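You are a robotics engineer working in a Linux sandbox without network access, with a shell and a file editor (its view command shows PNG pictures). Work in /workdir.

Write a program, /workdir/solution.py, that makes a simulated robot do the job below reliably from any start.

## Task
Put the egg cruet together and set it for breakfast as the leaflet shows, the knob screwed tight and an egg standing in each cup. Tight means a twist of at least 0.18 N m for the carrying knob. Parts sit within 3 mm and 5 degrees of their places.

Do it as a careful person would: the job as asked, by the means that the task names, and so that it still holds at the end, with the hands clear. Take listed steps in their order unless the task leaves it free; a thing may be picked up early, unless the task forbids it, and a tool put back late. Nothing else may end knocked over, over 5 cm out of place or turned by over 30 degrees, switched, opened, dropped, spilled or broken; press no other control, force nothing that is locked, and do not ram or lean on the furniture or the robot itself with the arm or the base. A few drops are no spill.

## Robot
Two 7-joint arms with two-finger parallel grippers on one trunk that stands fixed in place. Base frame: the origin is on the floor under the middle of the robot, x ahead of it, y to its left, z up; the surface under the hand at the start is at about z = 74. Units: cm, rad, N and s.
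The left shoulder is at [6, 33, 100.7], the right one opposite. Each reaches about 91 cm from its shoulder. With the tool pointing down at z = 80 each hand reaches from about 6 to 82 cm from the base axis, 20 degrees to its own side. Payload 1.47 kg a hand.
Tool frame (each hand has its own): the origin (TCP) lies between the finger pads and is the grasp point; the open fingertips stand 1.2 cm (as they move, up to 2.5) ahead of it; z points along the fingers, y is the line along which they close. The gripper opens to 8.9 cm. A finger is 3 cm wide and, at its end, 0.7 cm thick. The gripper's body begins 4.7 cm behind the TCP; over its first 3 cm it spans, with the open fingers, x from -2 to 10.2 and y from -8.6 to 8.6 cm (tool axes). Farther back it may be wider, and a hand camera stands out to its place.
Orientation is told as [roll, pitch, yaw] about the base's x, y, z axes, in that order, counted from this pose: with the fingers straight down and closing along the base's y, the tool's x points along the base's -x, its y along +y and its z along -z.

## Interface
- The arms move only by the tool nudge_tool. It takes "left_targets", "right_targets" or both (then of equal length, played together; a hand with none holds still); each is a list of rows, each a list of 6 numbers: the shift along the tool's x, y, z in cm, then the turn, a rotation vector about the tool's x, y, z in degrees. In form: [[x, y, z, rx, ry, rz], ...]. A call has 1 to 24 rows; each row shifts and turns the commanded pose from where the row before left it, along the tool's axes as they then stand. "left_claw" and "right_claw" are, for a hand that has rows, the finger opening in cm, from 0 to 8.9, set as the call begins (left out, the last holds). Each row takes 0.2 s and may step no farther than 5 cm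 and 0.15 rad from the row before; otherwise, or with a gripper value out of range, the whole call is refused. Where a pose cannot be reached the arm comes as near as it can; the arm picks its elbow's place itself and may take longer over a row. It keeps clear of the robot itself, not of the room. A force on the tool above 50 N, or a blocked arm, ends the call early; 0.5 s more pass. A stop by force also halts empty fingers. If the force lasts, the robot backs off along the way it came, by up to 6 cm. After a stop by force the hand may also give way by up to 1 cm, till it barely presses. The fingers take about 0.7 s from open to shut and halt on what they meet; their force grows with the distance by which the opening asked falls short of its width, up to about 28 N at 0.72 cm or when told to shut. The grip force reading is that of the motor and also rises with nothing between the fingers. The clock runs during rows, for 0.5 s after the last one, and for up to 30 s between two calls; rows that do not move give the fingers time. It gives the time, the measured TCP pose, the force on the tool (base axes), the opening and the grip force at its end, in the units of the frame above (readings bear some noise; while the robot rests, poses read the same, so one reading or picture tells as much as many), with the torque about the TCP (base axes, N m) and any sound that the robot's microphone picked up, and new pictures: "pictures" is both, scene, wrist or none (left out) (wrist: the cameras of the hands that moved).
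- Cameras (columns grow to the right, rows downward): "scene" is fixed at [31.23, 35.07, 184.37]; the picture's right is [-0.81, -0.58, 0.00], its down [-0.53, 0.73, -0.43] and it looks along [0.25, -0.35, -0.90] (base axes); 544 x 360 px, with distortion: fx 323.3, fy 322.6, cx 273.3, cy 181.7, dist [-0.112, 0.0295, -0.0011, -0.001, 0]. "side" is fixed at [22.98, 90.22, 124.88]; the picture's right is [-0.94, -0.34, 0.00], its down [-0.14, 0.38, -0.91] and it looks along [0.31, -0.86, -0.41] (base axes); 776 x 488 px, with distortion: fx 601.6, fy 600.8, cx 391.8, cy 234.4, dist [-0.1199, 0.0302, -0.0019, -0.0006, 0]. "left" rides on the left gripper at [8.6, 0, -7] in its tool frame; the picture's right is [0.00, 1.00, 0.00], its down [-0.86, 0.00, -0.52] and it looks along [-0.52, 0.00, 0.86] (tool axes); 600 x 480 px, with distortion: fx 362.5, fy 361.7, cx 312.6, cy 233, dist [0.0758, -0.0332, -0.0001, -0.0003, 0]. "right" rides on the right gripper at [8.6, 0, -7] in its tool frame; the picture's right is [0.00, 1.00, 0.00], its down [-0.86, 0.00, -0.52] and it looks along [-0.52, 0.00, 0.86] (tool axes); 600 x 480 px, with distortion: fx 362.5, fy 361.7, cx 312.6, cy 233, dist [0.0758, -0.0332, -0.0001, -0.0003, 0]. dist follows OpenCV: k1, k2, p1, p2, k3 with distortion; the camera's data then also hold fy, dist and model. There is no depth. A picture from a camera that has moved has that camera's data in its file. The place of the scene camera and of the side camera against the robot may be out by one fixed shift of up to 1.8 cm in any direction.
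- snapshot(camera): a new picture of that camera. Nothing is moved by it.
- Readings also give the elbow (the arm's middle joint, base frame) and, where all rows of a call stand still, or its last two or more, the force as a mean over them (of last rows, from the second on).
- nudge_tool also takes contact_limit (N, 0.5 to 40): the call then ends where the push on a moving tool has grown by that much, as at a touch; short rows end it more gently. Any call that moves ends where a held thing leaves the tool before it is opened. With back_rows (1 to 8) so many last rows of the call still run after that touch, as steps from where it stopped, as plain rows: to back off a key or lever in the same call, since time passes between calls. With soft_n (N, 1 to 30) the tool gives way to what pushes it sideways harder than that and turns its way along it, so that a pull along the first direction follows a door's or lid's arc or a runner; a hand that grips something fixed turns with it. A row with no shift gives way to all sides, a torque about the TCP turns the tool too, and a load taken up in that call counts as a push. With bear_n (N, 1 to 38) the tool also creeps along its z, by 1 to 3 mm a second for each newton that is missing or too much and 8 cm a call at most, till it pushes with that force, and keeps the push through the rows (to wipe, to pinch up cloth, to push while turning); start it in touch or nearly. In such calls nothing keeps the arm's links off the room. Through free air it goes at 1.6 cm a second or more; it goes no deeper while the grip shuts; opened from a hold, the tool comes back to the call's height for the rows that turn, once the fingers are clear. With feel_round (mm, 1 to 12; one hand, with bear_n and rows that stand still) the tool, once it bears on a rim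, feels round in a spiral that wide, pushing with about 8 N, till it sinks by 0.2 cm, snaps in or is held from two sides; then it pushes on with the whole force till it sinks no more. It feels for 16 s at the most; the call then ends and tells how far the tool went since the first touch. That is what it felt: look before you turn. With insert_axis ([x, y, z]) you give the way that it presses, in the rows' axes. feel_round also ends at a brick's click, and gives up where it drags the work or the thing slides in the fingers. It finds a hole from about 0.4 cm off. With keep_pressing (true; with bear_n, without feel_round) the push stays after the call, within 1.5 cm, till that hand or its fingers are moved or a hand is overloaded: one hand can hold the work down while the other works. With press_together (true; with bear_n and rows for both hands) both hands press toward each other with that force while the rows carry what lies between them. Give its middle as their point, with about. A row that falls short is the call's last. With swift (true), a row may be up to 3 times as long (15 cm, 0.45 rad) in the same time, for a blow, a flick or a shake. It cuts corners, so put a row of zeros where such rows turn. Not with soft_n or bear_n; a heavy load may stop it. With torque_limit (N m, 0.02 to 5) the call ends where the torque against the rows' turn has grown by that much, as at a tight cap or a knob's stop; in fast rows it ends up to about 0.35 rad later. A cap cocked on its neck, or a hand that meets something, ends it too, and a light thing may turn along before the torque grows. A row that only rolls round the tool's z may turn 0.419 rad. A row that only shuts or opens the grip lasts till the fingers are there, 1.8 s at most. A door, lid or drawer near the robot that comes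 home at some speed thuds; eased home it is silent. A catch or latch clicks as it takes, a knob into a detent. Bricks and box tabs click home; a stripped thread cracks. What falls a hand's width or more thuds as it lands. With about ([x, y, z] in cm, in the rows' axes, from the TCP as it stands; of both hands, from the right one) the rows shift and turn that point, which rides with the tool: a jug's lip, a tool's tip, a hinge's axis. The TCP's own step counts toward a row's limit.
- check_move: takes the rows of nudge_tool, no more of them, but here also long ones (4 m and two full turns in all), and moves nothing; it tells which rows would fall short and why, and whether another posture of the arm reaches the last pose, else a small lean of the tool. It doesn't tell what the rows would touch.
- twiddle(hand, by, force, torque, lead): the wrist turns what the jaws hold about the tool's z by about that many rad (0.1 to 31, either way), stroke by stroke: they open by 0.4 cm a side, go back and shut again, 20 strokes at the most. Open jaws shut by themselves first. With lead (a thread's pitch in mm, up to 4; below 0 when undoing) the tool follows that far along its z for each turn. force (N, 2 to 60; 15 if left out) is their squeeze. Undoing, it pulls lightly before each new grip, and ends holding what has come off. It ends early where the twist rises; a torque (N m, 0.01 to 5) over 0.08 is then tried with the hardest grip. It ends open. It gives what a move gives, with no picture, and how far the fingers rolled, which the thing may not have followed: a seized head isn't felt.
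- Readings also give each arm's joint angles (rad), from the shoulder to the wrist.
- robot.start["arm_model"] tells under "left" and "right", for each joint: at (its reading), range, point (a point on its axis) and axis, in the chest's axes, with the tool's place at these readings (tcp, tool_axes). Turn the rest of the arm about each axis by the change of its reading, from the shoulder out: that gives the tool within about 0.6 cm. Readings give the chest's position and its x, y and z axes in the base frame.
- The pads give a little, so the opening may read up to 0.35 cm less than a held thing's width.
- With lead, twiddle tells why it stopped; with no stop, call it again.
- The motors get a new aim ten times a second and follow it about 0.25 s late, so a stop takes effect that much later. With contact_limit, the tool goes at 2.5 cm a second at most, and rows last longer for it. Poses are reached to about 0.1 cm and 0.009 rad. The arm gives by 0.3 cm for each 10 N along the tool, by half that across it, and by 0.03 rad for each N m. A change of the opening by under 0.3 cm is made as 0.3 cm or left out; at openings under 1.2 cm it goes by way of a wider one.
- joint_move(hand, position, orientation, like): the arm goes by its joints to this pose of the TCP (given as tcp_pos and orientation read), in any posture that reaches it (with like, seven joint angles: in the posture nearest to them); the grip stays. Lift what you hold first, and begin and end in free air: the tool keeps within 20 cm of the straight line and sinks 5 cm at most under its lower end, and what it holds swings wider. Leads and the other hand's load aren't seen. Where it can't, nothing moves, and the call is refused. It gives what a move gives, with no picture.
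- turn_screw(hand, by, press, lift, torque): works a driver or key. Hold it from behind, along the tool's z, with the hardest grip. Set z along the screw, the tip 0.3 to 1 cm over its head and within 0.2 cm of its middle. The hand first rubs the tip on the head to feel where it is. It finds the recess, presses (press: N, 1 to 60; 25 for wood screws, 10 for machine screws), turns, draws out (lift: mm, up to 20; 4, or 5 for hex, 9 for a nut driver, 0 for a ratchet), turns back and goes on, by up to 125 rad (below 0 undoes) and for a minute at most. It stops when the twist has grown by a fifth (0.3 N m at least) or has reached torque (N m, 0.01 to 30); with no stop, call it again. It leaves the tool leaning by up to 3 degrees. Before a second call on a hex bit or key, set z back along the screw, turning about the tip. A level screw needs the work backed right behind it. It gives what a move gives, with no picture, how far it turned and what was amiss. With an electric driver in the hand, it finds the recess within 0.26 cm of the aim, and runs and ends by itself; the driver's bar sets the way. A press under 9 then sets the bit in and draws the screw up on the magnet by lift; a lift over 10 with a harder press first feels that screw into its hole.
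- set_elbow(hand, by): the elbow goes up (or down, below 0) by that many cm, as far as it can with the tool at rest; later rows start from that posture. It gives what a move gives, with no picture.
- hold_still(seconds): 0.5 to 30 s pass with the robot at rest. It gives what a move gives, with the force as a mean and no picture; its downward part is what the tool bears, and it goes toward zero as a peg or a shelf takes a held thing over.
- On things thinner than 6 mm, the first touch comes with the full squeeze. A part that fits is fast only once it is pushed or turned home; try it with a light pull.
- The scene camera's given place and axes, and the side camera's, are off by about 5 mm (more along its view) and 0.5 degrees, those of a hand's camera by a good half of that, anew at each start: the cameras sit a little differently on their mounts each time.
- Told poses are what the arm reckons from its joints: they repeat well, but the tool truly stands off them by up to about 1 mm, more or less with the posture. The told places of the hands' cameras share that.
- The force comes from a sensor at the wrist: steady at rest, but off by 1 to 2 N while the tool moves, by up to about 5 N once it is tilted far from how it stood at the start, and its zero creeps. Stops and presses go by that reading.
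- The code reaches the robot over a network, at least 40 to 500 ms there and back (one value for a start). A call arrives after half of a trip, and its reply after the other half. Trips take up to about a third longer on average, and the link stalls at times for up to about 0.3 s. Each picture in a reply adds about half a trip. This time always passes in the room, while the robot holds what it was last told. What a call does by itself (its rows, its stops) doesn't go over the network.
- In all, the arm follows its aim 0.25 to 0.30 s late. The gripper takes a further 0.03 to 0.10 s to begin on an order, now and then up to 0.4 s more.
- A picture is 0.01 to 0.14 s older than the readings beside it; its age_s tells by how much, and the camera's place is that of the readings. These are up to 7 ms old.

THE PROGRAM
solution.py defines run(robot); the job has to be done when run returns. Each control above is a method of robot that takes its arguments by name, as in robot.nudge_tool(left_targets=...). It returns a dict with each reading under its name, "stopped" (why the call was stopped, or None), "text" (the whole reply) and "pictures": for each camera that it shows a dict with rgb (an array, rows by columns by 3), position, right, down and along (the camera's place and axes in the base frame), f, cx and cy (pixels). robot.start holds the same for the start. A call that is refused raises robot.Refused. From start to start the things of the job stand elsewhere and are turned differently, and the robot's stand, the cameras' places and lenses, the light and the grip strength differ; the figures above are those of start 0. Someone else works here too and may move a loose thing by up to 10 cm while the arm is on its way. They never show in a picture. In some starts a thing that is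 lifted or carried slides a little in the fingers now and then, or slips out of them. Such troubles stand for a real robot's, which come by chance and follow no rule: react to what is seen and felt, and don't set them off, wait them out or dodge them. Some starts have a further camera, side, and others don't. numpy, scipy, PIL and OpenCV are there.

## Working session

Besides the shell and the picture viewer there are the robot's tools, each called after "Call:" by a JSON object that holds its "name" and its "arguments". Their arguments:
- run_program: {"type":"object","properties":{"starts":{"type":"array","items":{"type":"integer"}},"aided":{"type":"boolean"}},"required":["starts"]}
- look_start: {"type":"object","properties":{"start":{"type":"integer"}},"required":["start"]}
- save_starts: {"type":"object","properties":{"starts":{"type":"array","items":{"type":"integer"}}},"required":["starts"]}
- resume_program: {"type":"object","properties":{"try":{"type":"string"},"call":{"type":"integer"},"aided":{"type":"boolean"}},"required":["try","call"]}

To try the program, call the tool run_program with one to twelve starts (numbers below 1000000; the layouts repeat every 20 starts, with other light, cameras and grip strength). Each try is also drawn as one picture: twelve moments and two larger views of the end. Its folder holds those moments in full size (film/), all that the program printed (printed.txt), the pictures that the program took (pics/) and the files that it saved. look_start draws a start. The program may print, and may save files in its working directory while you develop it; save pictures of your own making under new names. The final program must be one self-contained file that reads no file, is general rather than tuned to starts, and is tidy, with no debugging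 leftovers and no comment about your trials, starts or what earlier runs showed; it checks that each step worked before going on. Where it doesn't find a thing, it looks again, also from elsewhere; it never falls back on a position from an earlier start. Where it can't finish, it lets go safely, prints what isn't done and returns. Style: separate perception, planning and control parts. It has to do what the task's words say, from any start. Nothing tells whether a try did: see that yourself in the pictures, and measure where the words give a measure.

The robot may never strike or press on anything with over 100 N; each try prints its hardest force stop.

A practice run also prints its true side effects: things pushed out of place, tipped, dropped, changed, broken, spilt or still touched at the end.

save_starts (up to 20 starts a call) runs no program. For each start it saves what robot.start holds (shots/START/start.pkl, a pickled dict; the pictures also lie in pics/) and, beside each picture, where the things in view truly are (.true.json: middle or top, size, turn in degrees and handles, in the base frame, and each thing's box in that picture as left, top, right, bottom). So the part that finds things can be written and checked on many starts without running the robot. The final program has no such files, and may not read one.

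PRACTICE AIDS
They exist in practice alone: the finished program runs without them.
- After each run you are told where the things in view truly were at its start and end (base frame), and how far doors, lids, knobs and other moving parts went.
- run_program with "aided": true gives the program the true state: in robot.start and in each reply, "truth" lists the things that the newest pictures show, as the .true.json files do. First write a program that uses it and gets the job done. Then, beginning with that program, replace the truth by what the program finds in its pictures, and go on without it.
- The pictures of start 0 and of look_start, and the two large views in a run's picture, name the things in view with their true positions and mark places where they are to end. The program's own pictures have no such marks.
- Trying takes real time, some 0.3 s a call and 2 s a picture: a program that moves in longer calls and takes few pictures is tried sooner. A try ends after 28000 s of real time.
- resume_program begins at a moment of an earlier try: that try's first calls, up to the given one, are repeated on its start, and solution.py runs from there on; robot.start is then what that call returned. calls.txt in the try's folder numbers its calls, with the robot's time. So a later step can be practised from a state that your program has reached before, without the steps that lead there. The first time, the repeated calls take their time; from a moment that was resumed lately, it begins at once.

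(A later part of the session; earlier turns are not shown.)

```bash
cd /workdir/src; cat 54_lookout.py 34_scene.py 36_held.py 26_leaflet.py
```

```text
class Lookout:
    """Takes the hands' cameras to where they are needed and keeps the scene up to date."""

    def __init__(self, arms):
        self.arms, self.scene = arms, arms.scene
        self.surveyed = False

    def calibrate_camera(self, arm):
        """Correct a camera's mount by views of the base, which the left one thereby also finds exactly."""
        scene, middle = self.scene, self.scene.base[:3, 3]
        way = middle - arm.body.shoulder
        bearing = np.degrees(np.arctan2(way[1], way[0]))
        poses = list(tool_pose(middle, bearing, 22) @ shift(z=-20) @ turn(Z, (-135, -45, 45, 135)))
        poses += [tool_pose(middle, bearing + side, 40) @ shift(z=-19) for side in (-55, 55)]
        views = self.arms.tour(arm, [(pose, None) for pose in poses])
        mount, base, used = calibrate(views, scene.base)
        dbg('calib', arm.hand, used, mount[:3, 3], np.degrees(Rotation.from_matrix(mount[:3, :3]).as_rotvec()), base[:3, 3], np.degrees(Rotation.from_matrix(base[:3, :3]).as_rotvec()))  #DBG
        if used < 3:
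            raise Trouble("the base can't be seen well enough")
        if arm is self.arms.left:
            scene.set_base(base)
        correction = (scene.base - base)[:3, 3]
        arm.mount, arm.offset = mount, arm.offset + correction
        for view in views:
            view.pose = shift(*correction) @ view.told @ mount
        return [views[1], views[-1]]

    def survey(self, arm):
        """Pictures from above of the arm's half of the table."""
        x, y = self.scene.base[:2, 3]
        eyes = [(x + dx, y + arm.body.side * dy, self.scene.level + 35)
                for dx, dy in ((10, 12), (10, 35), (-2, 43), (-2, 20), (-14, 14), (-14, 38))]
        axes = tool_pose((0, 0, 0), 0, 31) @ CAMERA
        return self.arms.tour(arm, [(pose, None) for pose in frame(axes[:3, :3], eyes) @ inverse(CAMERA)])

    def circle(self, arm):
        """Pictures of the cruet from round the arm's side of it."""
        middle = self.scene.base[:3, 3] + 4 * Z
        poses = [tool_pose(middle, -arm.body.side * bearing, tilt) @ shift(z=-19) @ turn(Z, spin)
                 for bearing, tilt, spin in ((10, 20, 180), (65, 25, 180), (65, 25, 90 * arm.body.side), (35, 15, 0))]
        return self.arms.tour(arm, [(pose, None) for pose in poses])

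    def look_round(self):
        """Find the base, the furniture and the parts."""
        scene, views = self.scene, []
        if not scene.base_seen and not scene.find_base(self.survey(self.arms.left)):
            raise Trouble("the base isn't to be seen")
        for arm in self.arms:
            arm.mount = np.eye(4)
            views += self.calibrate_camera(arm) + self.survey(arm)
        scene.find_table(views)
        scene.find_fixtures(views)
        self.surveyed = True
        self.find_parts(views)

    def find_parts(self, views):
        """Find the missing parts in the views, and go close to what is doubtful."""
        scene, examined, sightings = self.scene, [], []
        for part in scene.find_parts(views):
            alike = [other for other in examined if other.model is part.model]
            if scene.missing(part.model) and scene.plausible(part.model, part.pose) and len(alike) < 5 \
                    and all(np.linalg.norm(part.centre - other.centre) > 2 for other in alike):
                examined.append(part)
                if self.inspect(part):
                    sightings.append(part)
                    scene.adopt(sightings, SURE)
        scene.adopt(sightings, LIKELY)

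    def look_again(self, fixed):
        """Go over the whole table anew for all parts but the fixed ones."""
        dbg('LOOK AGAIN')  #DBG
        scene, views = self.scene, []
        for arm in self.arms.in_turn():
            views += self.survey(arm) + self.circle(arm)[:2]
        doubtful = [part for part in scene.parts if part not in fixed and not scene.confirm(part, views)]
        gone = [part for part in doubtful if not self.inspect(part)]
        dbg('gone', [(part.model.name, show(part.model, part.pose)) for part in gone])  #DBG
        scene.parts = [part for part in scene.parts if part not in gone]
        self.find_parts(views)

    def inspect(self, part, sides=2):
        """Look at a part from close by and from several sides; gives the views if it is still about where it was."""
        options = {arm: viewpoints(self.scene, arm.body, arm.joints, part, sides) for arm in self.arms}
        for arm in sorted(self.arms, key=lambda arm: options[arm][1] - 2.5 * (arm is self.arms.busy)):
            views = self.arms.tour(arm, options[arm][0])
            if len(views) > 1:
                dump('inspect', views, self.scene, part)  #DBG
                return views if self.scene.locate(part, views) else []
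        return []


@dataclass(eq=False)
class Part:
    """A loose thing, with how well it fitted the views that last showed it and, for a pot, how light it is."""
    model: Model
    pose: np.ndarray
    quality: float = 0.0
    tones: list = field(default_factory=list)
    fetched: bool = False

    def update(self, found, views, blockers):
        self.pose, self.quality = self.model.levelled(found.pose), found.quality
        if self.model is POT:
            self.tones += tones(self.pose, views, blockers)
        return self

    @property
    def centre(self):
        return self.model.centre(self.pose)


STOCK = {BAR: 1, SPOON: 4, EGG: 4, CUP: 4, COLUMN: 1, POT: 2, KNOB: 1}
SURE, LIKELY, DOUBTFUL = 0.5, 0.38, 0.25


class Scene:
    """What is known of the table and of everything on it."""

    def __init__(self, views):
        self.trays, self.holders, self.parts, self.filled = [], [], [], {}
        self.snags = []  # tool poses at which taking or placing a part went wrong
        self.furniture = NOTHING
        self.set_base(shift(61, 4, 74 + BASE_THICKNESS))
        self.base_seen = self.find_base(views)

    def find_base(self, views):
        """Look for the base before the robot; tells whether it was found."""
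        guesses = self.base @ turn(Z, span(8, 4))
        fits = [fit(BASE, pose, [view], spread=LEVEL) for view in views for _, pose in
                best_matches(BASE, guesses, lattice(span(16, 0.3), span(20, 0.3)), [view], 1)]
        best = max(fits, key=lambda f: f.quality, default=Fit(self.base))
        if best.quality > SURE:
            self.set_base(shift(z=(self.base - best.pose)[2, 3]) @ best.pose)
        return best.quality > SURE

    def set_base(self, pose):
        """The base stands near the table's middle."""
        self.base = pose
        self.table = shift(*pose[:3, 3]) @ shift(x=2, z=-BASE_THICKNESS)
        self.places = [step.at(pose) for step in LEAFLET_STEPS]

    def track_base(self, views):
        """The base isn't fixed: where the views show it well, take it to be there, with all that is on it."""
        blockers = self.obstacles()
        guesses = best_matches(BASE, self.base @ turn(Z, span(12, 1)), lattice(span(1.2, 0.1), span(1.2, 0.1)), views, 2, 0.3)
        found = max((fit(BASE, pose, views, blockers, SQUARE) for pose in [self.base] + [pose for _, pose in guesses]),
                    key=lambda f: f.outline)
        dbg('base', (found.pose - self.base)[:2, 3], np.degrees(rotation_between(self.base, found.pose))[2], 'q %.2f %.2f' % (found.outline, found.sight))  #DBG
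        if found.outline > 0.7 and found.sight > 0.35:
            yaw = np.degrees(rotation_between(self.base, found.pose)[2])
            pose = shift(*(found.pose - self.base)[:2, 3]) @ self.base @ turn(Z, yaw)
            for thing in self.places + list(self.filled.values()):
                thing.pose = pose @ inverse(self.base) @ thing.pose
            self.base = pose

    def drift(self, target, views, blockers=NOTHING):
        """The small shift of a place that the views tell from the thing that it is in."""
        host = next((host for host in self.filled if host.name == target.on), Place(BASE, self.base))
        part = self.filled.get(host, host)
        found = fit(host.model, part.pose, views, self.obstacles(part) + blockers, NUDGED, reaches=(5, 3, 2))
        dbg('drift', host.model.name, host.model.centre(found.pose) - host.model.centre(host.pose), 'q %.2f %.2f' % (found.outline, found.sight))  #DBG
        pose = found.pose if found.outline > SURE and found.sight > 0.1 else part.pose
        return host.model.aligned(pose, host.pose) @ inverse(host.pose)

    @property
    def level(self):
        return self.table[2, 3]

    @property
    def wall(self):
        """The y of the wall at the table's right edge."""
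        return place(self.table, -60 * Y)[1]

    def flats(self):
        """The tops that things rest on."""
        return sum((TRAY.solids.at(tray) for tray in self.trays), TABLE.solids.at(self.table) + BASE_SLAB.at(self.base))

    def obstacles(self, *without):
        return sum((part.model.solids.at(part.pose) for part in self.parts if part not in without),
                   self.furniture + WALLS.at(self.table) + POST.at(self.base))

    def blockers(self, part):
        """What may hide a part; the base hides what is in its seats, and a cup the lower half of its egg."""
        seat = part and part.model is EGG and self.seat_of(EGG, part.pose)
        below_rim = cylinder(3.6, (0, seat.depth + 0.15)).at(seat.pose) if seat and seat.name else NOTHING
        return self.obstacles(part) + BASE_SLAB.at(self.base) + below_rim

    def ground(self, points):
        """The height of the flat top under each point."""
        flats = self.flats()
        over = flats.distances(points * [1, 1, 0] + (self.level + 0.4) * Z) < 0
        return np.where(over, flats.poses[:, 2, 3:] + flats.halves[:, 2:], self.level).max(0)

    def seat_of(self, model, pose):
        """The leaflet's place or the holder that a part at this pose is in, or nearly, if there is one."""
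        for seat in self.places + self.holders:
            way = model.centre(pose) - model.centre(seat.pose)
            if seat.model is model and np.hypot(*way[:2]) < 1.2 and -1 < way[2] < seat.depth + 1:
                return seat
        return None

    def vacant(self, holder, newcomer):
        middle = holder.model.centre(holder.pose)
        return all(np.hypot(*(part.centre - middle)[:2]) > 4.3 for part in self.parts if part is not newcomer)

    # ---- the things that stay where they are ----

    def find_fixture(self, model, poses, shifts, views, spread=LEVEL):
        fits = [fit(model, pose, views, spread=spread) for _, pose in best_matches(model, poses, shifts, views, 3)]
        return max(fits, key=lambda f: f.quality, default=Fit(poses[0]))

    def find_table(self, views):
        found = self.find_fixture(TABLE, self.table[None], lattice((0,), span(5, 0.2)), views,
                                  (0.1, 1, 0.02, 1e-3, 1e-3, 1e-3))
        dbg('table', self.table[:3, 3], found.pose[:3, 3], found.outline, found.paint)  #DBG
        if found.outline > SURE:
            self.table = found.pose

    def find_fixtures(self, views):
        """The trays beside the base, and the leaflet and the tea box behind it."""
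        x, y = self.base[:2, 3]
        for side in (1, -1):
            tray = self.find_fixture(TRAY, shift(x + 2, y + 28 * side, self.level) @ turn(Z, span(10, 2)),
                                     lattice(span(7, 0.4), span(7, 0.4)), views)
            if tray.quality > DOUBTFUL:
                self.trays.append(tray.pose)
                if side < 0:
                    self.furniture += TRAY_FITTINGS.at(tray.pose)
                    self.holders = [holder.at(tray.pose) for holder in TRAY_HOLDERS]
        leaflet = self.find_fixture(LEAFLET, shift(x + 19, y, self.level + 0.1) @ turn(Z, span(10, 1.5)) @ LEAFLET_LEAN,
                                    lattice(span(6, 0.3), span(10, 0.4)), views)
        tea_box = self.find_fixture(TEA_BOX, shift(x + 28, y + 41, self.level) @ turn(Z, span(35, 5)),
                                    lattice(span(5, 0.4), span(10, 0.4)), views)
        dbg('teabox', (inverse(self.base) @ tea_box.pose)[:2, 3], np.degrees(np.arcsin(tea_box.pose[1, 0])), tea_box.outline, tea_box.paint)  #DBG
        self.furniture += LEAFLET.solids.at(leaflet.pose) + TEA_BOX.solids.at(tea_box.pose).grown(0.5)

    # ---- the parts ----

    def nearest_views(self, views, point, count=3):
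        """The views that have the point best in sight, the best one last."""
        seeing = [view for view in views if view.sees(point + lattice(span(2, 2), span(2, 2))).any()]
        return sorted(seeing, key=lambda view: view.pixel_size(point) * (2 - view.sees(point[None])[0]))[:count][::-1]

    def settle(self, model, pose, views, blockers, reaches=(8, 6, 4, 3, 2)):
        """Fit a part. If it nearly touches a top it does, and on a flat foot it stands squarely if it nearly does."""
        found = fit(model, pose, views, blockers, reaches=reaches)
        if model.reversible and found.pose[2, 2] < 0:
            found.pose = found.pose @ model.twins[-1]
        centre, seat = model.centre(found.pose), self.seat_of(model, found.pose)
        floors = [self.ground(centre[None])[0]] + ([seat.pose[2, 3]] if seat else [])
        upright = swing(found.pose[:3, 2], Z)[:3, :3] @ found.pose[:3, :3]
        squares = [fit(model, frame(upright, (*centre[:2], floor)), views, blockers, SQUARE, reaches=(6, 4, 3, 2))
                   for floor in floors if model.stands and angle(found.pose[:3, 2], Z) < 7
                   and abs(centre[2] - model.height / 2 - floor) < 0.7]
        square = max(squares, key=lambda f: f.quality, default=Fit(pose))
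        if squares and square.quality > found.quality - 0.07:
            return square
        gap = self.flats().distances(place(found.pose, model.hull[::3])).min()
        if abs(gap) < 0.25 and not seat:
            found.pose = shift(z=-gap) @ found.pose
        return found

    def plausible(self, model, pose):
        """Whether a part at this pose is low enough to be supported and is not inside anything."""
        centre, surface = model.centre(pose), place(pose, model.hull[::23])
        if self.seat_of(model, pose):
            return all(np.linalg.norm(part.centre - centre) > 1.5 for part in self.parts if part.model is model)
        inside = self.obstacles().distances(centre + 0.6 * (surface - centre)).min(0) < -0.1
        height = (surface[:, 2] - self.ground(surface)).min()
        sunk = height < -0.7 and self.flats().distances(surface).min() < -0.4
        return height < 8 and not sunk and inside.mean() < 0.3

    def locate(self, part, views):
        """Fit a part anew near where it was, tipped over if need be; tells whether the views show it there."""
        model, blockers, seat = part.model, self.blockers(part), self.seat_of(part.model, part.pose)
        shifts = lattice(span(2, 0.2), span(2, 0.2), span(0.5, 0.5))

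        def best_fit(guesses, poses, count):
            guesses = list(guesses) + [pose for _, pose in best_matches(model, poses, shifts, views, count, apart=0.5)]
            return max((self.settle(model, guess, views, blockers) for guess in guesses), key=lambda f: f.quality)

        guesses = [part.pose] + [part.pose @ shift(z=model.height) @ turn(Y, 180)] * (model in (EGG, POT))
        swivels = shift(*part.centre) @ turn(Z, span(20, 10)) @ shift(*-part.centre) @ part.pose
        found = best_fit(guesses + ([seat.pose] if seat else []), swivels, 2)
        if found.quality < (0.78 if model is EGG else 0.55):
            tipped = best_fit(found.pose @ model.tumbles, part.pose @ model.tumbles, 4)
            dbg('tipped', show(model, found.pose), '%.2f' % found.quality, show(model, tipped.pose), '%.2f' % tipped.quality)  #DBG
            found = tipped if tipped.quality > found.quality + 0.05 else found
        dbg('locate', model.name, show(model, found.pose), 'q %.2f %.2f %.1f' % (found.outline, found.paint, found.sight), err(model, found.pose))  #DBG
        if found.quality > LIKELY:
            part.update(found, views, blockers)
        return found.quality > LIKELY

    def confirm(self, part, views, limits=(0.35, 8, 40)):
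        """Whether the views show a part just where it is taken to be."""
        near = self.nearest_views(views, part.centre, 4)
        found = fit(part.model, part.pose, near, self.blockers(part), reaches=(4, 3, 2)) if near else Fit(part.pose)
        dbg('confirm', part.model.name, '%.2f' % found.quality, part.model.deviation(found.pose, part.pose))  #DBG
        return found.quality > LIKELY and (part.model.deviation(found.pose, part.pose) < limits).all()

    def search(self, model, views, tilts):
        """Sightings of a model on the flat tops, in holders and in the leaflet's places."""
        poses = model.resting(tilts, 7.5 if model in (BAR, SPOON) else 15)
        paints = np.unique(np.concatenate(model.spots)[:, 6]).astype(int)
        tile, blockers, candidates = lattice(span(3.6, 0.4), span(3.6, 0.4)), self.blockers(None), []
        for corner in lattice(span(38, 7.6), span(53, 7.6)):
            shifts = (self.table[:3, 3] + corner + tile) * [1, 1, 0]
            shifts[:, 2] = self.ground(shifts)
            shifts = shifts[blockers.distances(shifts + 2.2 * Z).min(0) > -0.3]
            near = self.nearest_views(views, shifts.mean(0) + 2 * Z) if len(shifts) else []
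            if any(view.hints(shifts + 1.5 * Z, paints) for view in near):
                candidates += best_matches(model, poses, shifts, near, 3)
        candidates.sort(key=lambda c: -c[0])
        guesses = [pose for score, pose in candidates if score > 0.45 * candidates[0][0]]
        on_base = [BASE_SLAB.at(self.base).distances(model.centre(pose))[0, 0] < 3.2 for pose in guesses]
        guesses = [pose for pose, on in zip(guesses, on_base) if on][:4] \
            + [pose for pose, on in zip(guesses, on_base) if not on][:36]
        for seat in self.holders + self.places:
            if seat.model is model:
                near = self.nearest_views(views, model.centre(seat.pose))
                guesses += [pose for score, pose in best_matches(model, seat.pose[None], tile / 4.5, near, 1) if score > 0.15]
        sightings = []
        for pose in guesses:
            near = self.nearest_views(views, model.centre(pose), 4)
            found = self.settle(model, pose, near, blockers) if near else Fit(pose)
            if found.quality > DOUBTFUL and self.plausible(model, found.pose):
                sightings.append(Part(model, pose).update(found, near, blockers))
        return sightings

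    def missing(self, model):
        return STOCK[model] - sum(part.model is model for part in self.parts)

    def adopt(self, sightings, least):
        for part in sorted(sightings, key=lambda part: -part.quality):
            if self.missing(part.model) and part.quality > least and self.plausible(part.model, part.pose):
                self.parts.append(part)
                dbg('found', part.model.name, show(part.model, part.pose), 'q %.2f' % part.quality, err(part.model, part.pose))  #DBG

    def find_parts(self, views):
        """Take up the missing parts that show clearly; gives the doubtful sightings of the rest, the best first."""
        sightings = []
        for tilts in (None, (30, 60, 120, 150)):
            for model in filter(self.missing, STOCK):
                sightings += self.search(model, views, tilts or model.rests)
                self.adopt(sightings, SURE)
        return sorted((part for part in sightings if self.missing(part.model)), key=lambda part: -part.quality)


FIRM = (1e-3, 1e-3, 1e-3, 1e-4, 1e-4, 1e-4)
GRIPPED = (0.2, 0.05, 0.2, 0.04, 0.1, 0.04)
ASKEW = (0.3, 0.1, 0.3, 0.2, 0.2, 0.2)


def end_on(model, pose, view):
    """Whether it is a spoon that the view looks along, so that its outline tells nothing."""
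    return model is SPOON and angle(view.eye - model.centre(pose), pose[:3, 2]) < 20


@dataclass
class Hold:
    """A part in a hand: its pose in the tool's frame, the opening, and how the hand's camera last made it out.

    The camera's fit has errors of its own, but they stay the same, so a change in it tells a slide.
    """
    part: Part
    pose: np.ndarray
    width: float
    seen: Fit = None

    def size_up(self, view, tool, blockers):
        """Find where the closing fingers have pushed the part; a spoon is too thin to tell, and stays where it was."""
        model = self.part.model
        found = fit(model, tool @ self.pose, [view], blockers, FIRM if model is SPOON else SLIDING, reaches=(14, 8, 5, 3, 2))
        dbg('held', self.width, (inverse(tool) @ found.pose - self.pose)[:3, 3], 'q %.2f %.2f %.1f' % (found.outline, found.paint, found.sight), err(model, found.pose))  #DBG
        self.pose = model.aligned(inverse(tool) @ found.pose, self.pose)
        self.follow(view, tool, blockers)

    def size_up_askew(self, view, tool, blockers):
        """Find how far a part that was taken askew has turned to lie flat on the pads."""
        model = self.part.model
        axis = self.pose[:3, 0 if model is BAR and self.width > 1.8 else 2]
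        flat = swing(axis, np.sign(axis[1]) * Y if model is BAR else axis * [1, 0, 1])
        turns = np.outer((0, 0.33, 0.67, 1), rotation_between(np.eye(4), flat))
        poses = self.swung(self.pose, frame(Rotation.from_rotvec(turns).as_matrix()))
        guesses = list(tool @ poses) + self.slides(shift(y=-model.centre(poses[-1])[1]) @ poses[-1], view, tool)
        found = max((fit(model, guess, [view], blockers, ASKEW, tool[:3, :3], reaches=(14, 8, 5, 3, 2))
                     for guess in guesses), key=lambda f: f.outline)
        dbg('askew', self.width, model.deviation(inverse(tool) @ found.pose, self.pose), 'q %.2f %.2f %.1f' % (found.outline, found.paint, found.sight), show(model, found.pose), err(model, found.pose))  #DBG
        self.pose = model.aligned(inverse(tool) @ found.pose, self.pose)
        self.follow(view, tool, blockers)

    def swung(self, pose, turns):
        """A pose in the tool's frame after each of the turns about the pads."""
        pads = shift(z=fingertip(self.width) - 0.8)
        return pads @ turns @ inverse(pads) @ pose

    def slides(self, pose, view, tool):
        """The likeliest poses in the room that the part may have slid to from a pose in the tool's frame."""
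        shifts = lattice(span(1.5, 0.15), (0,), span(1.5, 0.15)) @ tool[:3, :3].T
        poses = tool @ self.swung(pose, turn(Y, span(40, 5)))
        return [match for _, match in best_matches(self.part.model, poses, shifts, [view], 3, 0.3)]

    def follow(self, view, tool, blockers):
        """Take a new view into account; tells whether the part shows in it as well as it did."""
        model = self.part.model

        def sight(guess, spread=GRIPPED):
            found = fit(model, guess, [view], blockers, spread, tool[:3, :3], reaches=(8, 5, 3, 2))
            found.pose = model.aligned(inverse(tool) @ found.pose, self.pose)
            return found

        if self.seen is None:
            self.seen = sight(tool @ self.pose)
            return True
        if self.seen.outline < DOUBTFUL or self.seen.sight < 0.2 or end_on(model, tool @ self.pose, view):
            return True
        guesses = [tool @ self.seen.pose] + self.slides(self.seen.pose, view, tool)
        fits, still = [sight(guess) for guess in guesses], sight(guesses[0], FIRM)
        found = max(fits, key=lambda f: f.outline - model.deviation(f.pose, self.seen.pose) @ (0.08, 0, 0.004))
        slide = found.pose @ inverse(self.seen.pose)
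        ends = place(self.pose, [0 * Z, model.height * Z])  #DBG
        dbg('follow', model.name, (place(slide, ends) - ends).ravel(), np.degrees(rotation_between(self.seen.pose, found.pose)), 'q %.2f %.2f still %.2f was %.2f' % (found.outline, found.sight, still.outline, self.seen.outline), 'SLID' * int(still.outline < 0.75 * found.outline))  #DBG
        if found.outline < 0.5 * self.seen.outline:
            return False
        if still.outline < 0.75 * found.outline:
            self.pose, self.seen = slide @ self.pose, found
        return True


@dataclass(eq=False)
class Place:
    """A pose for a part, which goes down the last depth into a seat or a hole.

    The leaflet's places have names; on names the place that one is in, if that isn't the base itself.
    """
    model: Model
    pose: np.ndarray
    depth: float = 0.0
    name: str = ""
    on: str = ""

    @property
    def rise(self):
        """How high above it a part is free to be carried."""
        return max(self.depth + 2.5, 5.0)

    @property
    def slack(self):
        """How far above it a part may seem to come to rest and yet be in; the knob still has to be screwed down."""
        return 0.55 if self.depth else 1.0

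    def at(self, pose):
        return Place(self.model, pose @ self.pose, self.depth, self.name, self.on)


SEAT_DEPTH, POT_DEPTH, SPOON_DEPTH, EGG_HEIGHT = 0.8, 0.8, 0.8, 1.95
BAR_TOP = COLUMN.height + BAR.height
LEAFLET_STEPS = (
    [Place(COLUMN, shift(), STUD_HEIGHT, "column"),
     Place(BAR, shift(z=COLUMN.height), STUD_HEIGHT - COLUMN.height, "spoon bar"),
     Place(KNOB, shift(z=BAR_TOP), STUD_HEIGHT - BAR_TOP, "knob")]
    + [Place(CUP, shift(x, y, -SEAT_DEPTH), SEAT_DEPTH, f"cup {k + 1}") for k, (x, y) in enumerate(CUP_SEATS)]
    + [Place(EGG, shift(x, y, EGG_HEIGHT - SEAT_DEPTH), CUP.height - EGG_HEIGHT, f"egg {k + 1}", f"cup {k + 1}")
       for k, (x, y) in enumerate(CUP_SEATS)]
    + [Place(POT, shift(0, y, -POT_DEPTH), POT_DEPTH, name) for name, y in POT_SEATS.items()]
    + [Place(SPOON, shift(0, y, -SPOON_DEPTH), BAR_TOP + SPOON_DEPTH, f"spoon {k + 1}", "spoon bar")
       for k, y in enumerate(SPOON_HOLES)])
TRAY_HOLDERS = ([Place(EGG, shift(x, y, TRAY_HEIGHT + 0.2), 0.7) for x, y in RINGS]
                + [Place(SPOON, shift(x, y, TRAY_HEIGHT), 2.8) for x, y in RACK_HOLES])
```

```bash
cd /workdir; ls -d runs/* 2>/dev/null | tail -8; ls; grep -n "knob" tries/021_start55/printed.txt 2>/dev/null | head -3; cat dev/lg
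```

```text
runs/020_start8
runs/020_start9
runs/021_start12
runs/021_start40
runs/021_start42
runs/021_start53
runs/021_start55
runs/021_start58
bak
dev
pics
runs
shots
solution.py
src
start0
tmp
#!/bin/bash
# lg RUN_start FROM TO [pattern]
f=$(ls -d /workdir/runs/$1 | head -1)/log.txt
awk -v a=$2 -v b=$3 '{n=substr($1,2)+0; if (n>=a && n<=b) print}' $f | grep -E "${4:-.}" | grep -v "] found\|] confirm\|] base \|touch | *$" | sed -e 's/nudge_tool stopped in row//; s/(left hand)//; s/(right hand)//; s/it sank and bears again, or is held from two sides/sank/; s/tool went since the first touch//; s/truth tilt/tt/; s/  */ /g; s/\[ /[/g; s/ \]/]/g; s/^\[\([0-9]*\) [0-9]* [0-9]*\]/\1/' | cut -c1-${W:-190}
```

```bash
cd /workdir; grep -n "plan knob" runs/021_start55/log.txt | head -4 | cut -c1-200; grep -n -A3 "lowered" runs/021_start55/log.txt | sed -n 1,60p | cut -c1-260
```

```text
61:[172 350 56] plan knob ['L:0.5+1.2+0.5(t7>20)@t85', 'R:0.9+0.8+0.8(t40>45)@t0', 'L:0.0+0.0+0.0(t0>0)']
70:[194 398 60] plan knob ['R:0.9+0.9+0.8(t42>45)@t0', 'L:0.0+0.0+0.0(t0>0)']
98:[277 555 68] plan knob ['R:0.5+1.9+0.3(t53>30)@t0', 'R:0.0+0.0+0.0(t0>0)']
107:[299 602 71] plan knob ['R:0.0+0.0+0.0(t0>0)']
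41:[133 275 47] lowered [ 0.05 -0.04  1.3 ] [ 0.3  0.2 -0.3] 2.40
42-[134 277 47] pushed [ 0.02 -0.04  0.13] [0.2 0.3 0. ]
43-[141 287 48] locate column [58.42 -2.58 78.15] t0 h92 q 0.71 0.95 1.8 ERR [ 0.02 -0.08  0.05] truth tilt 0
44-[141 287 48] base [ 0.02 -0.01] 0.04 q 0.95 1.85
--
54:[160 328 49] lowered [ 0.02  0.05 -0.14] [-1.5  1.9  4.8] 2.56
55-[167 339 50] locate spoon bar [58.34 -2.54 81.1 ] t0 h107 q 0.75 0.90 2.0 ERR [-0.06 -0.04 -0.  ] truth tilt 0
56-[167 339 50] base [-0.    0.02] 0.01 q 0.94 1.42
57-[167 339 50] drift base [-0.  0.  0.] q 0.94 1.42
--
67:[186 384 57] lowered [ 0.02 -0.    0.04] [0.6 0.2 0. ] 2.76
68-[194 398 58] tipped [43.29 10.86 75.35] t87 h-136 0.48 [43.3  10.78 74.64] t50 h-131 0.25
69-[194 398 58] locate knob [43.29 10.86 75.35] t87 h-136 q 0.48 1.00 2.0 
70-[194 398 60] plan knob ['R:0.9+0.9+0.8(t42>45)@t0', 'L:0.0+0.0+0.0(t0>0)']
--
104:[292 591 69] lowered [-0.   -0.    0.08] [-0.5 -0.1  1.5] 2.76
105-[299 602 70] tipped [43.41 -0.97 76.92] t0 h52 0.52 [43.61 -1.9  76.97] t38 h105 0.25
106-[299 602 70] locate knob [43.41 -0.97 76.92] t0 h52 q 0.52 1.00 2.0 
107-[299 602 71] plan knob ['R:0.0+0.0+0.0(t0>0)']
--
114:[309 624 71] lowered [0.01 0.04 0.68] [-0.1 -0.3  0.8] 2.80
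115-[310 626 71] pushed [0.01 0.04 0.68] [-2.3 -0.2  6.7]
116-[311 643 71]    >> nudge_tool None | the right tool went since the first touch: [-0.66, -0.26, -0.02]
117-[311 643 71] felt [-0.64 -0.22  0.65] [-0.1 -3.3  8.6]
--
122:[316 654 72] lowered [-0.04  0.06  0.63] [ 0.   0.  -9.7] 2.76
123-[317 656 72] pushed [-0.06  0.08  0.6 ] [-1.6  1.6 -5.6]
124-[318 673 72]    >> nudge_tool None | the right tool went since the first touch: [0.12, 0.13, -0.01]
125-[318 673 72] felt [0.04 0.23 0.59] [-0.5 -2.9 -6.1]
--
130:[323 683 72] lowered [0.02 0.04 0.56] [  0.    0.3 -10.5] 2.76
131-[324 684 72] pushed [0.02 0.04 0.56] [-1.3 -0.6 -3.6]
132-[325 701 72]    >> nudge_tool None | the right tool went since the first touch: [0.3, -0.29, 0.03]
133-[325 701 72] felt [ 0.32 -0.25  0.59] [ 1.8  2.6 -7.3]
```

```bash
cd /workdir; for r in runs/018_* runs/019_* runs/020_* runs/021_*; do echo "== $r"; awk '/plan knob/{f=1} /plan cup 1/{f=0} f' $r/log.txt | grep -E "lowered|pushed|felt|twiddled" | sed -e 's/  */ /g' | cut -c1-110 | head -8; done 2>/dev/null | head -150
```

```text
== runs/018_start1
[184 364 49] lowered [-0.01 -0.05 0.01] [ 0.3 -0.2 -0.6] 2.83
[207 409 98] lowered [ 0.06 -0.02 -0. ] [-0.7 -0.8 0.1] 2.76
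[225 447 100] lowered [-0.01 0.04 0.41] [ 0. -0.1 -0.2] 2.76
[226 498 100] twiddled [63.46 2.55 87.7 ] [ 0. -0.2 -0.6] [0.02 0.01 0.01] 4.12
[227 559 100] twiddled [63.47 2.64 87.61] [-0.1 -0.1 -0.2] [ 0.02 -0.01 0.02] 4.12
[228 603 100] twiddled [63.46 2.59 87.57] [0.2 0. 0. ] [0. 0.04 0.01] 4.16
== runs/018_start10
== runs/018_start11
== runs/018_start14
[147 296 40] lowered [-0.01 0.01 -0.08] [ 0.4 -1.5 0.6] 2.79
[170 378 79] lowered [ 0.01 -0.02 0.73] [-0.1 -0.2 0. ] 2.75
[171 380 79] pushed [-0.03 -0.01 0.35] [-1.4 -1. 1.6]
[172 432 79] twiddled [58.37 2.67 87.79] [ 0. -0.1 0.7] [0.01 0. 0. ] 4.11
[173 491 79] twiddled [58.36 2.64 87.47] [-0.1 0. 0.6] [-0.01 -0.02 -0.01] 4.11
[174 536 79] twiddled [58.38 2.67 87.33] [-0.3 -0.1 0.3] [ 0. -0.04 0. ] 4.11
== runs/018_start16
== runs/018_start17
== runs/018_start19
[185 385 81] lowered [-0.02 0.03 -0.35] [0. 0. 0.3] 2.80
[207 429 82] lowered [-0.03 -0.02 0.73] [ 0.2 0. -0.8] 2.80
[208 430 82] pushed [-0.01 0.03 0.42] [-3.8 3.4 5.8]
[209 482 82] twiddled [63.5 2.47 87.76] [0.4 0.1 0. ] [-0.01 0.07 0. ] 4.13
[210 541 82] twiddled [63.49 2.51 87.56] [0.3 0.1 0.3] [-0.01 0.04 0. ] 4.13
[211 586 83] twiddled [63.49 2.47 87.36] [ 0.1 -0.1 0. ] [0.02 0.01 0. ] 4.13
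== runs/018_start3
[373 755 99] lowered [0.02 0.02 0.01] [-0.3 -0.5 -0.6] 2.77
[393 796 100] lowered [-0.04 0.01 0.35] [ 0. -1. -0.4] 2.84
[394 847 100] twiddled [63.54 2.56 87.77] [ 0.1 -1.3 -0.2] [ 0.18 0. -0.01] 4.21
[395 908 100] twiddled [63.51 2.56 87.45] [ 0.7 -1. -0.5] [0.16 0.08 0. ] 4.21
[396 954 100] twiddled [63.56 2.58 87.28] [-0.1 -1. -0.2] [ 0.14 -0.05 0. ] 4.25
== runs/018_start4
[155 343 41] lowered [ 0. -0.01 -0.19] [ 0. -0.2 -0.6] 2.81
[177 391 43] lowered [ 0.04 0.02 -0.16] [ 0. -0.1 0.6] 2.81
[196 462 82] lowered [ 0.04 -0.02 0.63] [ 0.7 -0.3 -0.1] 2.83
[197 464 82] pushed [ 0.05 -0.02 0.63] [-2.8 1.4 6.5]
[198 481 82] felt [-0.23 0.03 0.55] [-3.7 1.2 8.6]
[199 534 82] twiddled [63.23 2.54 88.02] [ 0.2 -0.3 -0.6] [0.05 0.02 0. ] 4.15
[200 594 82] twiddled [63.2 2.47 87.83] [ 0.1 -0.2 -0.2] [ 0.04 0. -0.01] 4.15
[201 630 82] twiddled [63.17 2.47 87.73] [ 0. -0.4 -0.5] [ 0.07 -0.02 -0.02] 4.15
== runs/018_start6
[192 399 86] lowered [0.08 0.01 0.11] [0.3 0.9 0.5] 2.86
[215 445 88] lowered [-0. -0.02 0.6 ] [-0.1 0.4 -0.1] 2.79
[216 496 88] twiddled [63.56 7.42 87.94] [ 0.1 0.3 -0.3] [-0.05 0.02 -0.01] 4.22
[217 555 88] twiddled [63.52 7.4 87.81] [ 0.1 0.5 -0.2] [-0.08 0.02 -0.02] 4.22
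[218 599 88] twiddled [63.48 7.43 87.69] [-0.1 0.4 -0.2] [-0.07 0. -0.01] 4.15
== runs/018_start7
[216 508 96] lowered [-0.04 -0.03 -0.04] [-0.2 0.4 0.9] 2.77
[234 547 97] lowered [-0. -0.02 0.41] [-0.7 0.2 1.2] 2.81
[235 599 97] twiddled [58.49 7.39 87.79] [0.1 0.9 1. ] [-0.13 0.02 0.01] 4.22
[236 659 97] twiddled [58.47 7.36 87.65] [-0.1 0.8 1. ] [-0.12 -0.01 0. ] 4.22
[237 705 97] twiddled [58.46 7.35 87.55] [-0.1 0.8 1.1] [-0.13 0. 0.01] 4.25
== runs/018_start9
== runs/019_start10
== runs/019_start11
[372 698 51] lowered [-0.02 -0.07 -0.18] [ 0.2 -0.2 -0.3] 2.79
[392 735 53] lowered [ 0.11 -0.02 0.51] [ 3.2 -0.7 -0.9] 2.86
[393 786 53] twiddled [57.91 7.94 87.84] [0.5 0. 0.3] [-0.01 0.08 -0.01] 4.22
[394 845 53] twiddled [57.88 7.96 87.64] [-0.4 -0.2 0.3] [ 0.02 -0.06 -0.01] 4.22
[395 891 53] twiddled [57.86 7.93 87.49] [-0.3 0.3 0.4] [-0.05 -0.04 -0.01] 4.25
== runs/019_start16
[173 326 35] lowered [-0.03 -0.01 -0.2 ] [-0.2 0.5 0.2] 2.84
[190 357 36] lowered [-0.01 0.05 0.78] [-0.4 0.3 0.2] 2.81
[191 359 37] pushed [0.02 0.03 0.77] [-2.3 1.6 5.4]
[192 364 37] felt [-0.12 0.02 0.37] [0.5 0.5 0.6]
[193 415 37] twiddled [63.53 2.6 87.35] [0.2 0.2 0.7] [-0.04 0.01 -0.01] 4.10
[194 475 37] twiddled [63.47 2.54 86.88] [0. 0.4 0.4] [-0.05 -0.03 0. ] 4.10
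[195 522 37] twiddled [63.49 2.61 86.56] [-0.2 0.6 0.5] [-0.1 -0.07 -0.01] 4.07
== runs/019_start17
[152 341 43] lowered [ 0.05 -0.08 -0.08] [1. 0.3 0.2] 2.85
[170 379 44] lowered [0.01 0.04 1.06] [-0.1 0. 0.1] 2.76
[171 380 44] pushed [0.03 0.03 1.07] [-2. 0.8 5.5]
[172 387 44] felt [-0.09 0.04 0.61] [-1.1 0.4 0.7]
[173 388 44] lowered [-0.1 0.04 0.61] [0.3 0. 0.2] 2.76
[174 390 44] pushed [-0.1 0.04 0.61] [-2.2 1.4 6. ]
[175 397 44] felt [-0.17 0.05 0.61] [ 4.3 -0.6 -1.6]
[180 407 45] lowered [-0.05 0. 0.85] [0.1 0.1 0. ] 2.76
== runs/019_start7
[190 396 45] lowered [ 0.03 0.05 -0.14] [0. 0.8 0.3] 2.81
[210 437 46] lowered [0.01 0.03 0.76] [-0.3 0.2 0.4] 2.81
[211 439 46] pushed [ 0.03 -0.01 0.74] [-2. 1. 6.]
[212 445 46] felt [-0.09 0.01 0.37] [0.3 0. 1.1]
[213 498 46] twiddled [58.45 7.42 87.79] [0. 0.4 0.7] [-0.06 0.01 0.01] 4.14
[214 558 46] twiddled [58.39 7.44 87.64] [0. 0.7 0.7] [-0.1 0.01 0.02] 4.14
[215 602 47] twiddled [58.4 7.43 87.53] [0.1 1. 0.8] [-0.15 0.02 0.01] 4.14
== runs/020_start10
[452 877 65] lowered [-0.03 0. 0. ] [-0.8 0.7 0.5] 2.84
[469 910 67] lowered [ 0.05 -0.04 0.66] [ 0.7 -2.4 -1.9] 2.84
[470 911 67] pushed [ 0.05 -0.04 0.66] [-3.4 -0.9 6.3]
[471 923 67] felt [ 0.02 -0.05 0.65] [-0.9 0.9 -0.5]
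[476 934 67] lowered [0.12 0.03 0.61] [ 0.4 -0.6 -11.6] 2.81
[477 935 67] pushed [0.11 0.03 0.61] [ 2.3 -0.6 -5.3]
[478 952 67] felt [0.33 0.01 8.3 ] [-0.4 0.4 -0.6]
[483 960 67] lowered [-0.02 -0.01 1.08] [ 0. 0.2 -0.1] 2.81
== runs/020_start12
[181 413 38] lowered [ 0.01 -0.03 -0.19] [-0.1 0.5 1.3] 2.80
[199 453 39] lowered [-0. -0.02 0.68] [-0.5 0. -0.1] 2.76
[200 454 39] pushed [ 0.02 -0.03 0.7 ] [-3. 1.4 6.7]
[201 460 39] felt [-0.09 0.06 0.31] [-0.3 -0.4 1.1]
[202 512 40] twiddled [63.51 2.56 87.78] [ 0.1 -0.4 -0.1] [0.05 0.03 0.01] 4.13
[203 572 40] twiddled [63.46 2.61 87.74] [ 0.3 0. -0.2] [0.01 0.06 0. ] 4.13
[204 618 40] twiddled [63.51 2.64 87.59] [ 0.6 0. -0.1] [0.02 0.1 0. ] 4.17
== runs/020_start19
[180 335 40] lowered [ 0.05 -0.02 -0.4 ] [0.3 0. 0.5] 2.83
[201 377 42] lowered [-0.03 -0.03 0.53] [ 0.8 -1. -1. ] 2.76
[202 429 42] twiddled [63.42 2.46 88. ] [ 0.4 -0.1 -0.3] [0.03 0.07 0.01] 4.17
[203 488 42] twiddled [63.52 2.48 87.73] [0.4 0.3 0.1] [-0.03 0.06 0.01] 4.13
[204 534 42] twiddled [63.52 2.47 87.64] [ 0.2 0. -0.2] [0. 0.04 0. ] 4.17
== runs/020_start5
[182 342 47] lowered [0.01 0.01 0.05] [0.5 0. 0.1] 5.68
[205 384 50] lowered [ 0.01 -0.03 0.07] [-0.4 0. 0.2] 2.84
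[223 415 52] lowered [ 0.06 -0.07 0.59] [ 2. -1.3 -0.2] 2.84
[224 466 52] twiddled [58.38 -2.38 87.95] [ 0.4 -0.3 -0.3] [0.04 0.06 0. ] 4.20
[225 526 52] twiddled [58.35 -2.49 87.79] [ 0.4 -0.2 -0.3] [0.04 0.08 0. ] 4.20
[226 570 52] twiddled [58.38 -2.49 87.72] [ 0.4 -0.3 -0.1] [0.06 0.08 0. ] 4.24
== runs/020_start8
[169 349 38] lowered [ 0.02 0.02 -0.15] [0. 0.2 0.4] 2.80
[187 386 40] lowered [-0. 0.01 1.1 ] [ 0.9 -0.5 0.4] 2.80
[188 388 40] pushed [ 0.01 -0. 1.1 ] [-1.4 1.2 5.9]
[189 395 40] felt [ 0.17 -0.15 0.61] [ 1.2 -0.3 0.8]
[190 396 40] lowered [ 0.18 -0.15 0.61] [0.1 0. 0.8] 2.77
[191 398 40] pushed [ 0.18 -0.15 0.61] [-2.2 1.6 6. ]
[192 415 40] felt [ 0.06 -0.09 0.58] [ 2.5 -0.1 5.5]
[193 466 40] twiddled [58.29 -2.25 87.88] [ 0.6 -0.8 0.2] [ 0.12 0.11 -0.02] 4.17
== runs/020_start9
[176 370 46] lowered [ 0. 0. -0.14] [-0.2 0. 0.5] 2.83
[199 418 48] lowered [ 0.04 -0. 0.69] [ 1. 0.6 -1.3] 2.72
[200 420 48] pushed [ 0.05 -0. 0.69] [-3.2 -2. 7.1]
[201 437 48] felt [-0.24 -0.22 0.64] [ -5.9 -10.2 7.5]
[206 446 48] lowered [0.03 0.03 1.08] [0.3 0.1 0.2] 2.72
[207 447 48] pushed [0.04 0.03 1.08] [-1.9 -1.4 5.9]
[208 459 48] felt [-0.33 0.52 0.61] [ 0.2 -0.2 0.8]
[209 460 48] lowered [-0.34 0.52 0.61] [ 0.5 -0.1 0.8] 2.72
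== runs/021_start12
[158 369 41] lowered [ 0.04 -0. -0.11] [-0.2 0.2 1.3] 2.83
[176 411 42] lowered [-0.03 0.04 0.42] [ 0.6 -0.9 0.2] 2.80
[177 462 42] twiddled [63.53 2.65 87.73] [ 0.4 -0.1 -0.3] [ 0.02 0.06 -0.01] 4.13
[178 522 43] twiddled [63.52 2.68 87.59] [ 0.3 -0.3 -0.5] [0.05 0.04 0. ] 4.13
[179 566 43] twiddled [63.45 2.66 87.42] [ 0.5 0. -0.5] [0. 0.08 0.01] 4.13
== runs/021_start40
[153 309 34] lowered [-0.12 0.04 -0.02] [ 0.1 0. -0.3] 2.76
[171 344 35] lowered [ 0.01 -0. 0.59] [0.6 0.2 0.3] 2.84
[172 345 35] pushed [ 0.01 -0. 0.59] [-2.1 1.6 5.8]
[173 349 35] felt [-0.02 0.02 0.59] [ 1.7 -0.7 -0.7]
[178 359 36] lowered [0.04 0.02 0.59] [0.4 0.2 0.2] 2.84
[179 360 36] pushed [0.04 0.02 0.59] [-2. 1.5 5.8]
[180 372 36] felt [0.02 0.05 0.57] [-0.2 0. 0.7]
[185 383 36] lowered [0.12 0.03 1.18] [ 0.4 0.1 -0.6] 2.84
== runs/021_start42
[148 321 35] lowered [ 0.02 -0.02 -0.08] [ 0.8 -1.2 -0.1] 2.79
```

```bash
cd /workdir; for r in runs/018_* runs/019_* runs/020_* runs/021_*; do awk -v r=$r '/plan knob/{f=1} /plan cup 1/{f=0} f{ if ($0 ~ /locate knob/) l=$0; if ($0 ~ /\] held/) h=$0; if ($0 ~ /\] ready/) y=$0; if ($0 ~ /\] aim/) a=$0; if ($0 ~ /\] drift/) d=$0; if ($0 ~ /lowered/) {split($0,p,"]"); n=split(p[2],q," "); z=q[n]; if (z>0.25 && !done) {print r; print "  " l; print "  " h; print "  " a; print "  " $0; done=1}}}' $r/log.txt; done 2>/dev/null | sed -e 's/  */ /g; s/\[[0-9]* [0-9]* [0-9]*\]//; s/truth tilt/tt/' | cut -c1-130 | head -130; grep -n "STUD_HEIGHT\b.*=\|^KNOB" -A3 src/22_models.py | head -30
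```

```text
runs/018_start1
  locate knob [48.44 -5.02 76.73] t1 h26 q 0.66 1.00 2.0 
  held 2.76 [-0.03 -0.02 0. ] q 0.50 1.00 0.9 
  aim 
  lowered [-0.01 0.04 0.41] [ 0. -0.1 -0.2] 2.76
runs/018_start14
  locate knob [ 41.5 -10.9 76.77] t1 h7 q 0.65 1.00 2.0 
  held 2.75 [-0.05 -0.03 0. ] q 0.61 1.00 0.9 
  aim 
  lowered [ 0.01 -0.02 0.73] [-0.1 -0.2 0. ] 2.75
runs/018_start19
  locate knob [41.03 -8.05 76.78] t1 h42 q 0.66 1.00 2.0 
  held 2.83 [-0.09 -0.07 -0. ] q 0.41 1.00 0.9 
  aim 
  lowered [-0.03 -0.02 0.73] [ 0.2 0. -0.8] 2.80
runs/018_start3
  locate knob [48.56 16.41 76.81] t1 h18 q 0.65 1.00 2.0 
  held 2.84 [-0.02 -0. 0. ] q 0.55 1.00 0.9 
  aim 
  lowered [-0.04 0.01 0.35] [ 0. -1. -0.4] 2.84
runs/018_start4
  locate knob [ 47.08 -10.98 76.97] t0 h-22 q 0.59 1.00 2.0 
  held 2.83 [-0.05 -0.02 0. ] q 0.41 1.00 0.9 
  aim 
  lowered [ 0.04 -0.02 0.63] [ 0.7 -0.3 -0.1] 2.83
runs/018_start6
  locate knob [ 39.53 -10.51 76.9 ] t0 h54 q 0.54 1.00 2.0 
  held 2.79 [-0.11 0.02 0. ] q 0.40 1.00 0.9 
  aim 
  lowered [-0. -0.02 0.6 ] [-0.1 0.4 -0.1] 2.79
runs/018_start7
  locate knob [43.54 20.93 76.74] t1 h-50 q 0.64 1.00 2.0 
  held 2.81 [-0.01 0.01 0. ] q 0.54 1.00 0.9 
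  aim 
  lowered [-0. -0.02 0.41] [-0.7 0.2 1.2] 2.81
runs/019_start11
  locate knob [42.96 3.62 77.02] t2 h-36 q 0.66 1.00 2.0 
  held 2.86 [ 0.02 0. -0. ] q 0.51 1.00 0.9 
  aim 
  lowered [ 0.11 -0.02 0.51] [ 3.2 -0.7 -0.9] 2.86
runs/019_start16
  locate knob [47.05 2.56 76.73] t1 h-19 q 0.65 1.00 2.0 
  held 2.81 [-0.06 -0.03 0. ] q 0.57 1.00 0.9 
  aim 
  lowered [-0.01 0.05 0.78] [-0.4 0.3 0.2] 2.81
runs/019_start17
  locate knob [48.36 20.77 76.72] t1 h7 q 0.66 1.00 2.0 
  held 2.79 [-0.02 -0.01 0. ] q 0.58 1.00 0.9 
  aim 
  lowered [0.01 0.04 1.06] [-0.1 0. 0.1] 2.76
runs/019_start7
  locate knob [43.36 4.4 76.77] t1 h-34 q 0.62 1.00 2.0 
  held 2.81 [-0.11 0.02 0. ] q 0.61 1.00 0.9 
  aim 
  lowered [0.01 0.03 0.76] [-0.3 0.2 0.4] 2.81
runs/020_start10
  locate knob [40.51 12.56 76.95] t1 h-57 q 0.65 1.00 2.0 
  held 2.84 [-0.03 0. 0. ] q 0.45 1.00 0.9 
  aim 
  lowered [ 0.05 -0.04 0.66] [ 0.7 -2.4 -1.9] 2.84
runs/020_start12
  locate knob [49.98 -6.37 76.67] t1 h26 q 0.64 1.00 2.0 
  held 2.76 [-0.04 -0.02 0. ] q 0.50 1.00 0.9 
  aim 
  lowered [-0. -0.02 0.68] [-0.5 0. -0.1] 2.76
runs/020_start19
  locate knob [40.96 -8.16 76.94] t1 h35 q 0.66 1.00 2.0 
  held 2.76 [-0.05 0.02 0. ] q 0.49 1.00 0.9 
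  aim 
  lowered [-0.03 -0.03 0.53] [ 0.8 -1. -1. ] 2.76
runs/020_start5
  locate knob [41.78 -7.09 76.95] t1 h43 q 0.62 1.00 2.0 
  held 2.84 [-0.07 0.03 0. ] q 0.45 1.00 0.9 
  aim 
  lowered [ 0.06 -0.07 0.59] [ 2. -1.3 -0.2] 2.84
runs/020_start8
  locate knob [43.21 -0.8 76.96] t0 h63 q 0.52 1.00 2.0 
  held 2.80 [ 0.18 -0. -0. ] q 0.41 1.00 0.9 
  aim 
  lowered [-0. 0.01 1.1 ] [ 0.9 -0.5 0.4] 2.80
runs/020_start9
  locate knob [ 43.47 -10.15 76.97] t1 h55 q 0.63 1.00 2.0 
  held 2.72 [-0. -0.01 0. ] q 0.50 1.00 0.9 
  aim 
  lowered [ 0.04 -0. 0.69] [ 1. 0.6 -1.3] 2.72
runs/021_start12
  locate knob [50.06 -6.37 76.69] t1 h37 q 0.65 1.00 2.0 
  held 2.80 [ 0. -0.02 0. ] q 0.48 1.00 0.9 
  aim 
  lowered [-0.03 0.04 0.42] [ 0.6 -0.9 0.2] 2.80
runs/021_start40
  locate knob [45.26 15.96 76.93] t1 h46 q 0.65 1.00 2.0 
  held 2.84 [-0.08 -0.04 0. ] q 0.44 1.00 0.9 
  aim 
  lowered [ 0.01 -0. 0.59] [0.6 0.2 0.3] 2.84
runs/021_start42
  locate knob [40.19 -5.57 76.95] t1 h41 q 0.66 1.00 2.0 
  held 2.83 [ 0. -0.01 0. ] q 0.51 1.00 0.9 
  aim 
  lowered [0.04 0.02 0.63] [-0.1 0.2 0. ] 2.83
runs/021_start53
  locate knob [ 41.78 -15.93 76.95] t1 h100 q 0.61 1.00 2.0 
  held 2.77 [-0.05 -0.01 -0. ] q 0.43 1.00 0.9 
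  aim 
  lowered [0.02 0.02 0.59] [0.8 0.1 0.7] 2.77
runs/021_start55
  locate knob [43.41 -0.97 76.92] t0 h52 q 0.52 1.00 2.0 
  held 2.80 [-0.1 -0.03 -0. ] q 0.43 1.00 0.9 
  aim 
  lowered [0.01 0.04 0.68] [-0.1 -0.3 0.8] 2.80
runs/021_start58
  locate knob [39.09 -8.5 76.95] t1 h30 q 0.66 1.00 2.0 
  held 2.84 [-0.01 -0.03 0. ] q 0.54 1.00 0.9 
  aim 
  lowered [-0.04 0.07 0.61] [ 1.5 3.2 -1.6] 2.84
103:KNOB = Model("knob",
104-             [Lathe([(1.1, 0), (1.1, 0.4), (0.7, 0.7), (0.56, 3.2), (1.4, 3.7), (1.4, 5.1), (0.9, 5.8)],
105-                    rings=[(1.1, 0), (1.1, 0.4), (1.4, 3.7), (0.9, 5.8)], step=0.25)],
106-             [band("plain", 0.6, 2.0), band("plain", 1.4, 4.5), disc("plain", 0.5, 5.8, Z), disc("plain", 0.7, 0, -Z)],
--
137:BASE_THICKNESS, POST_HEIGHT, STUD_HEIGHT = 1.7, 5.85, 6.9
138-BASE_SLAB = box((-7.8, 7.8), (-11.5, 11.5), (-BASE_THICKNESS, 0), 4.0)
139-POST = box((-0.5, 0.5), (-0.5, 0.5), (0, POST_HEIGHT)) + cylinder(0.3, (POST_HEIGHT, STUD_HEIGHT))
140-BASE = Model("base",
```

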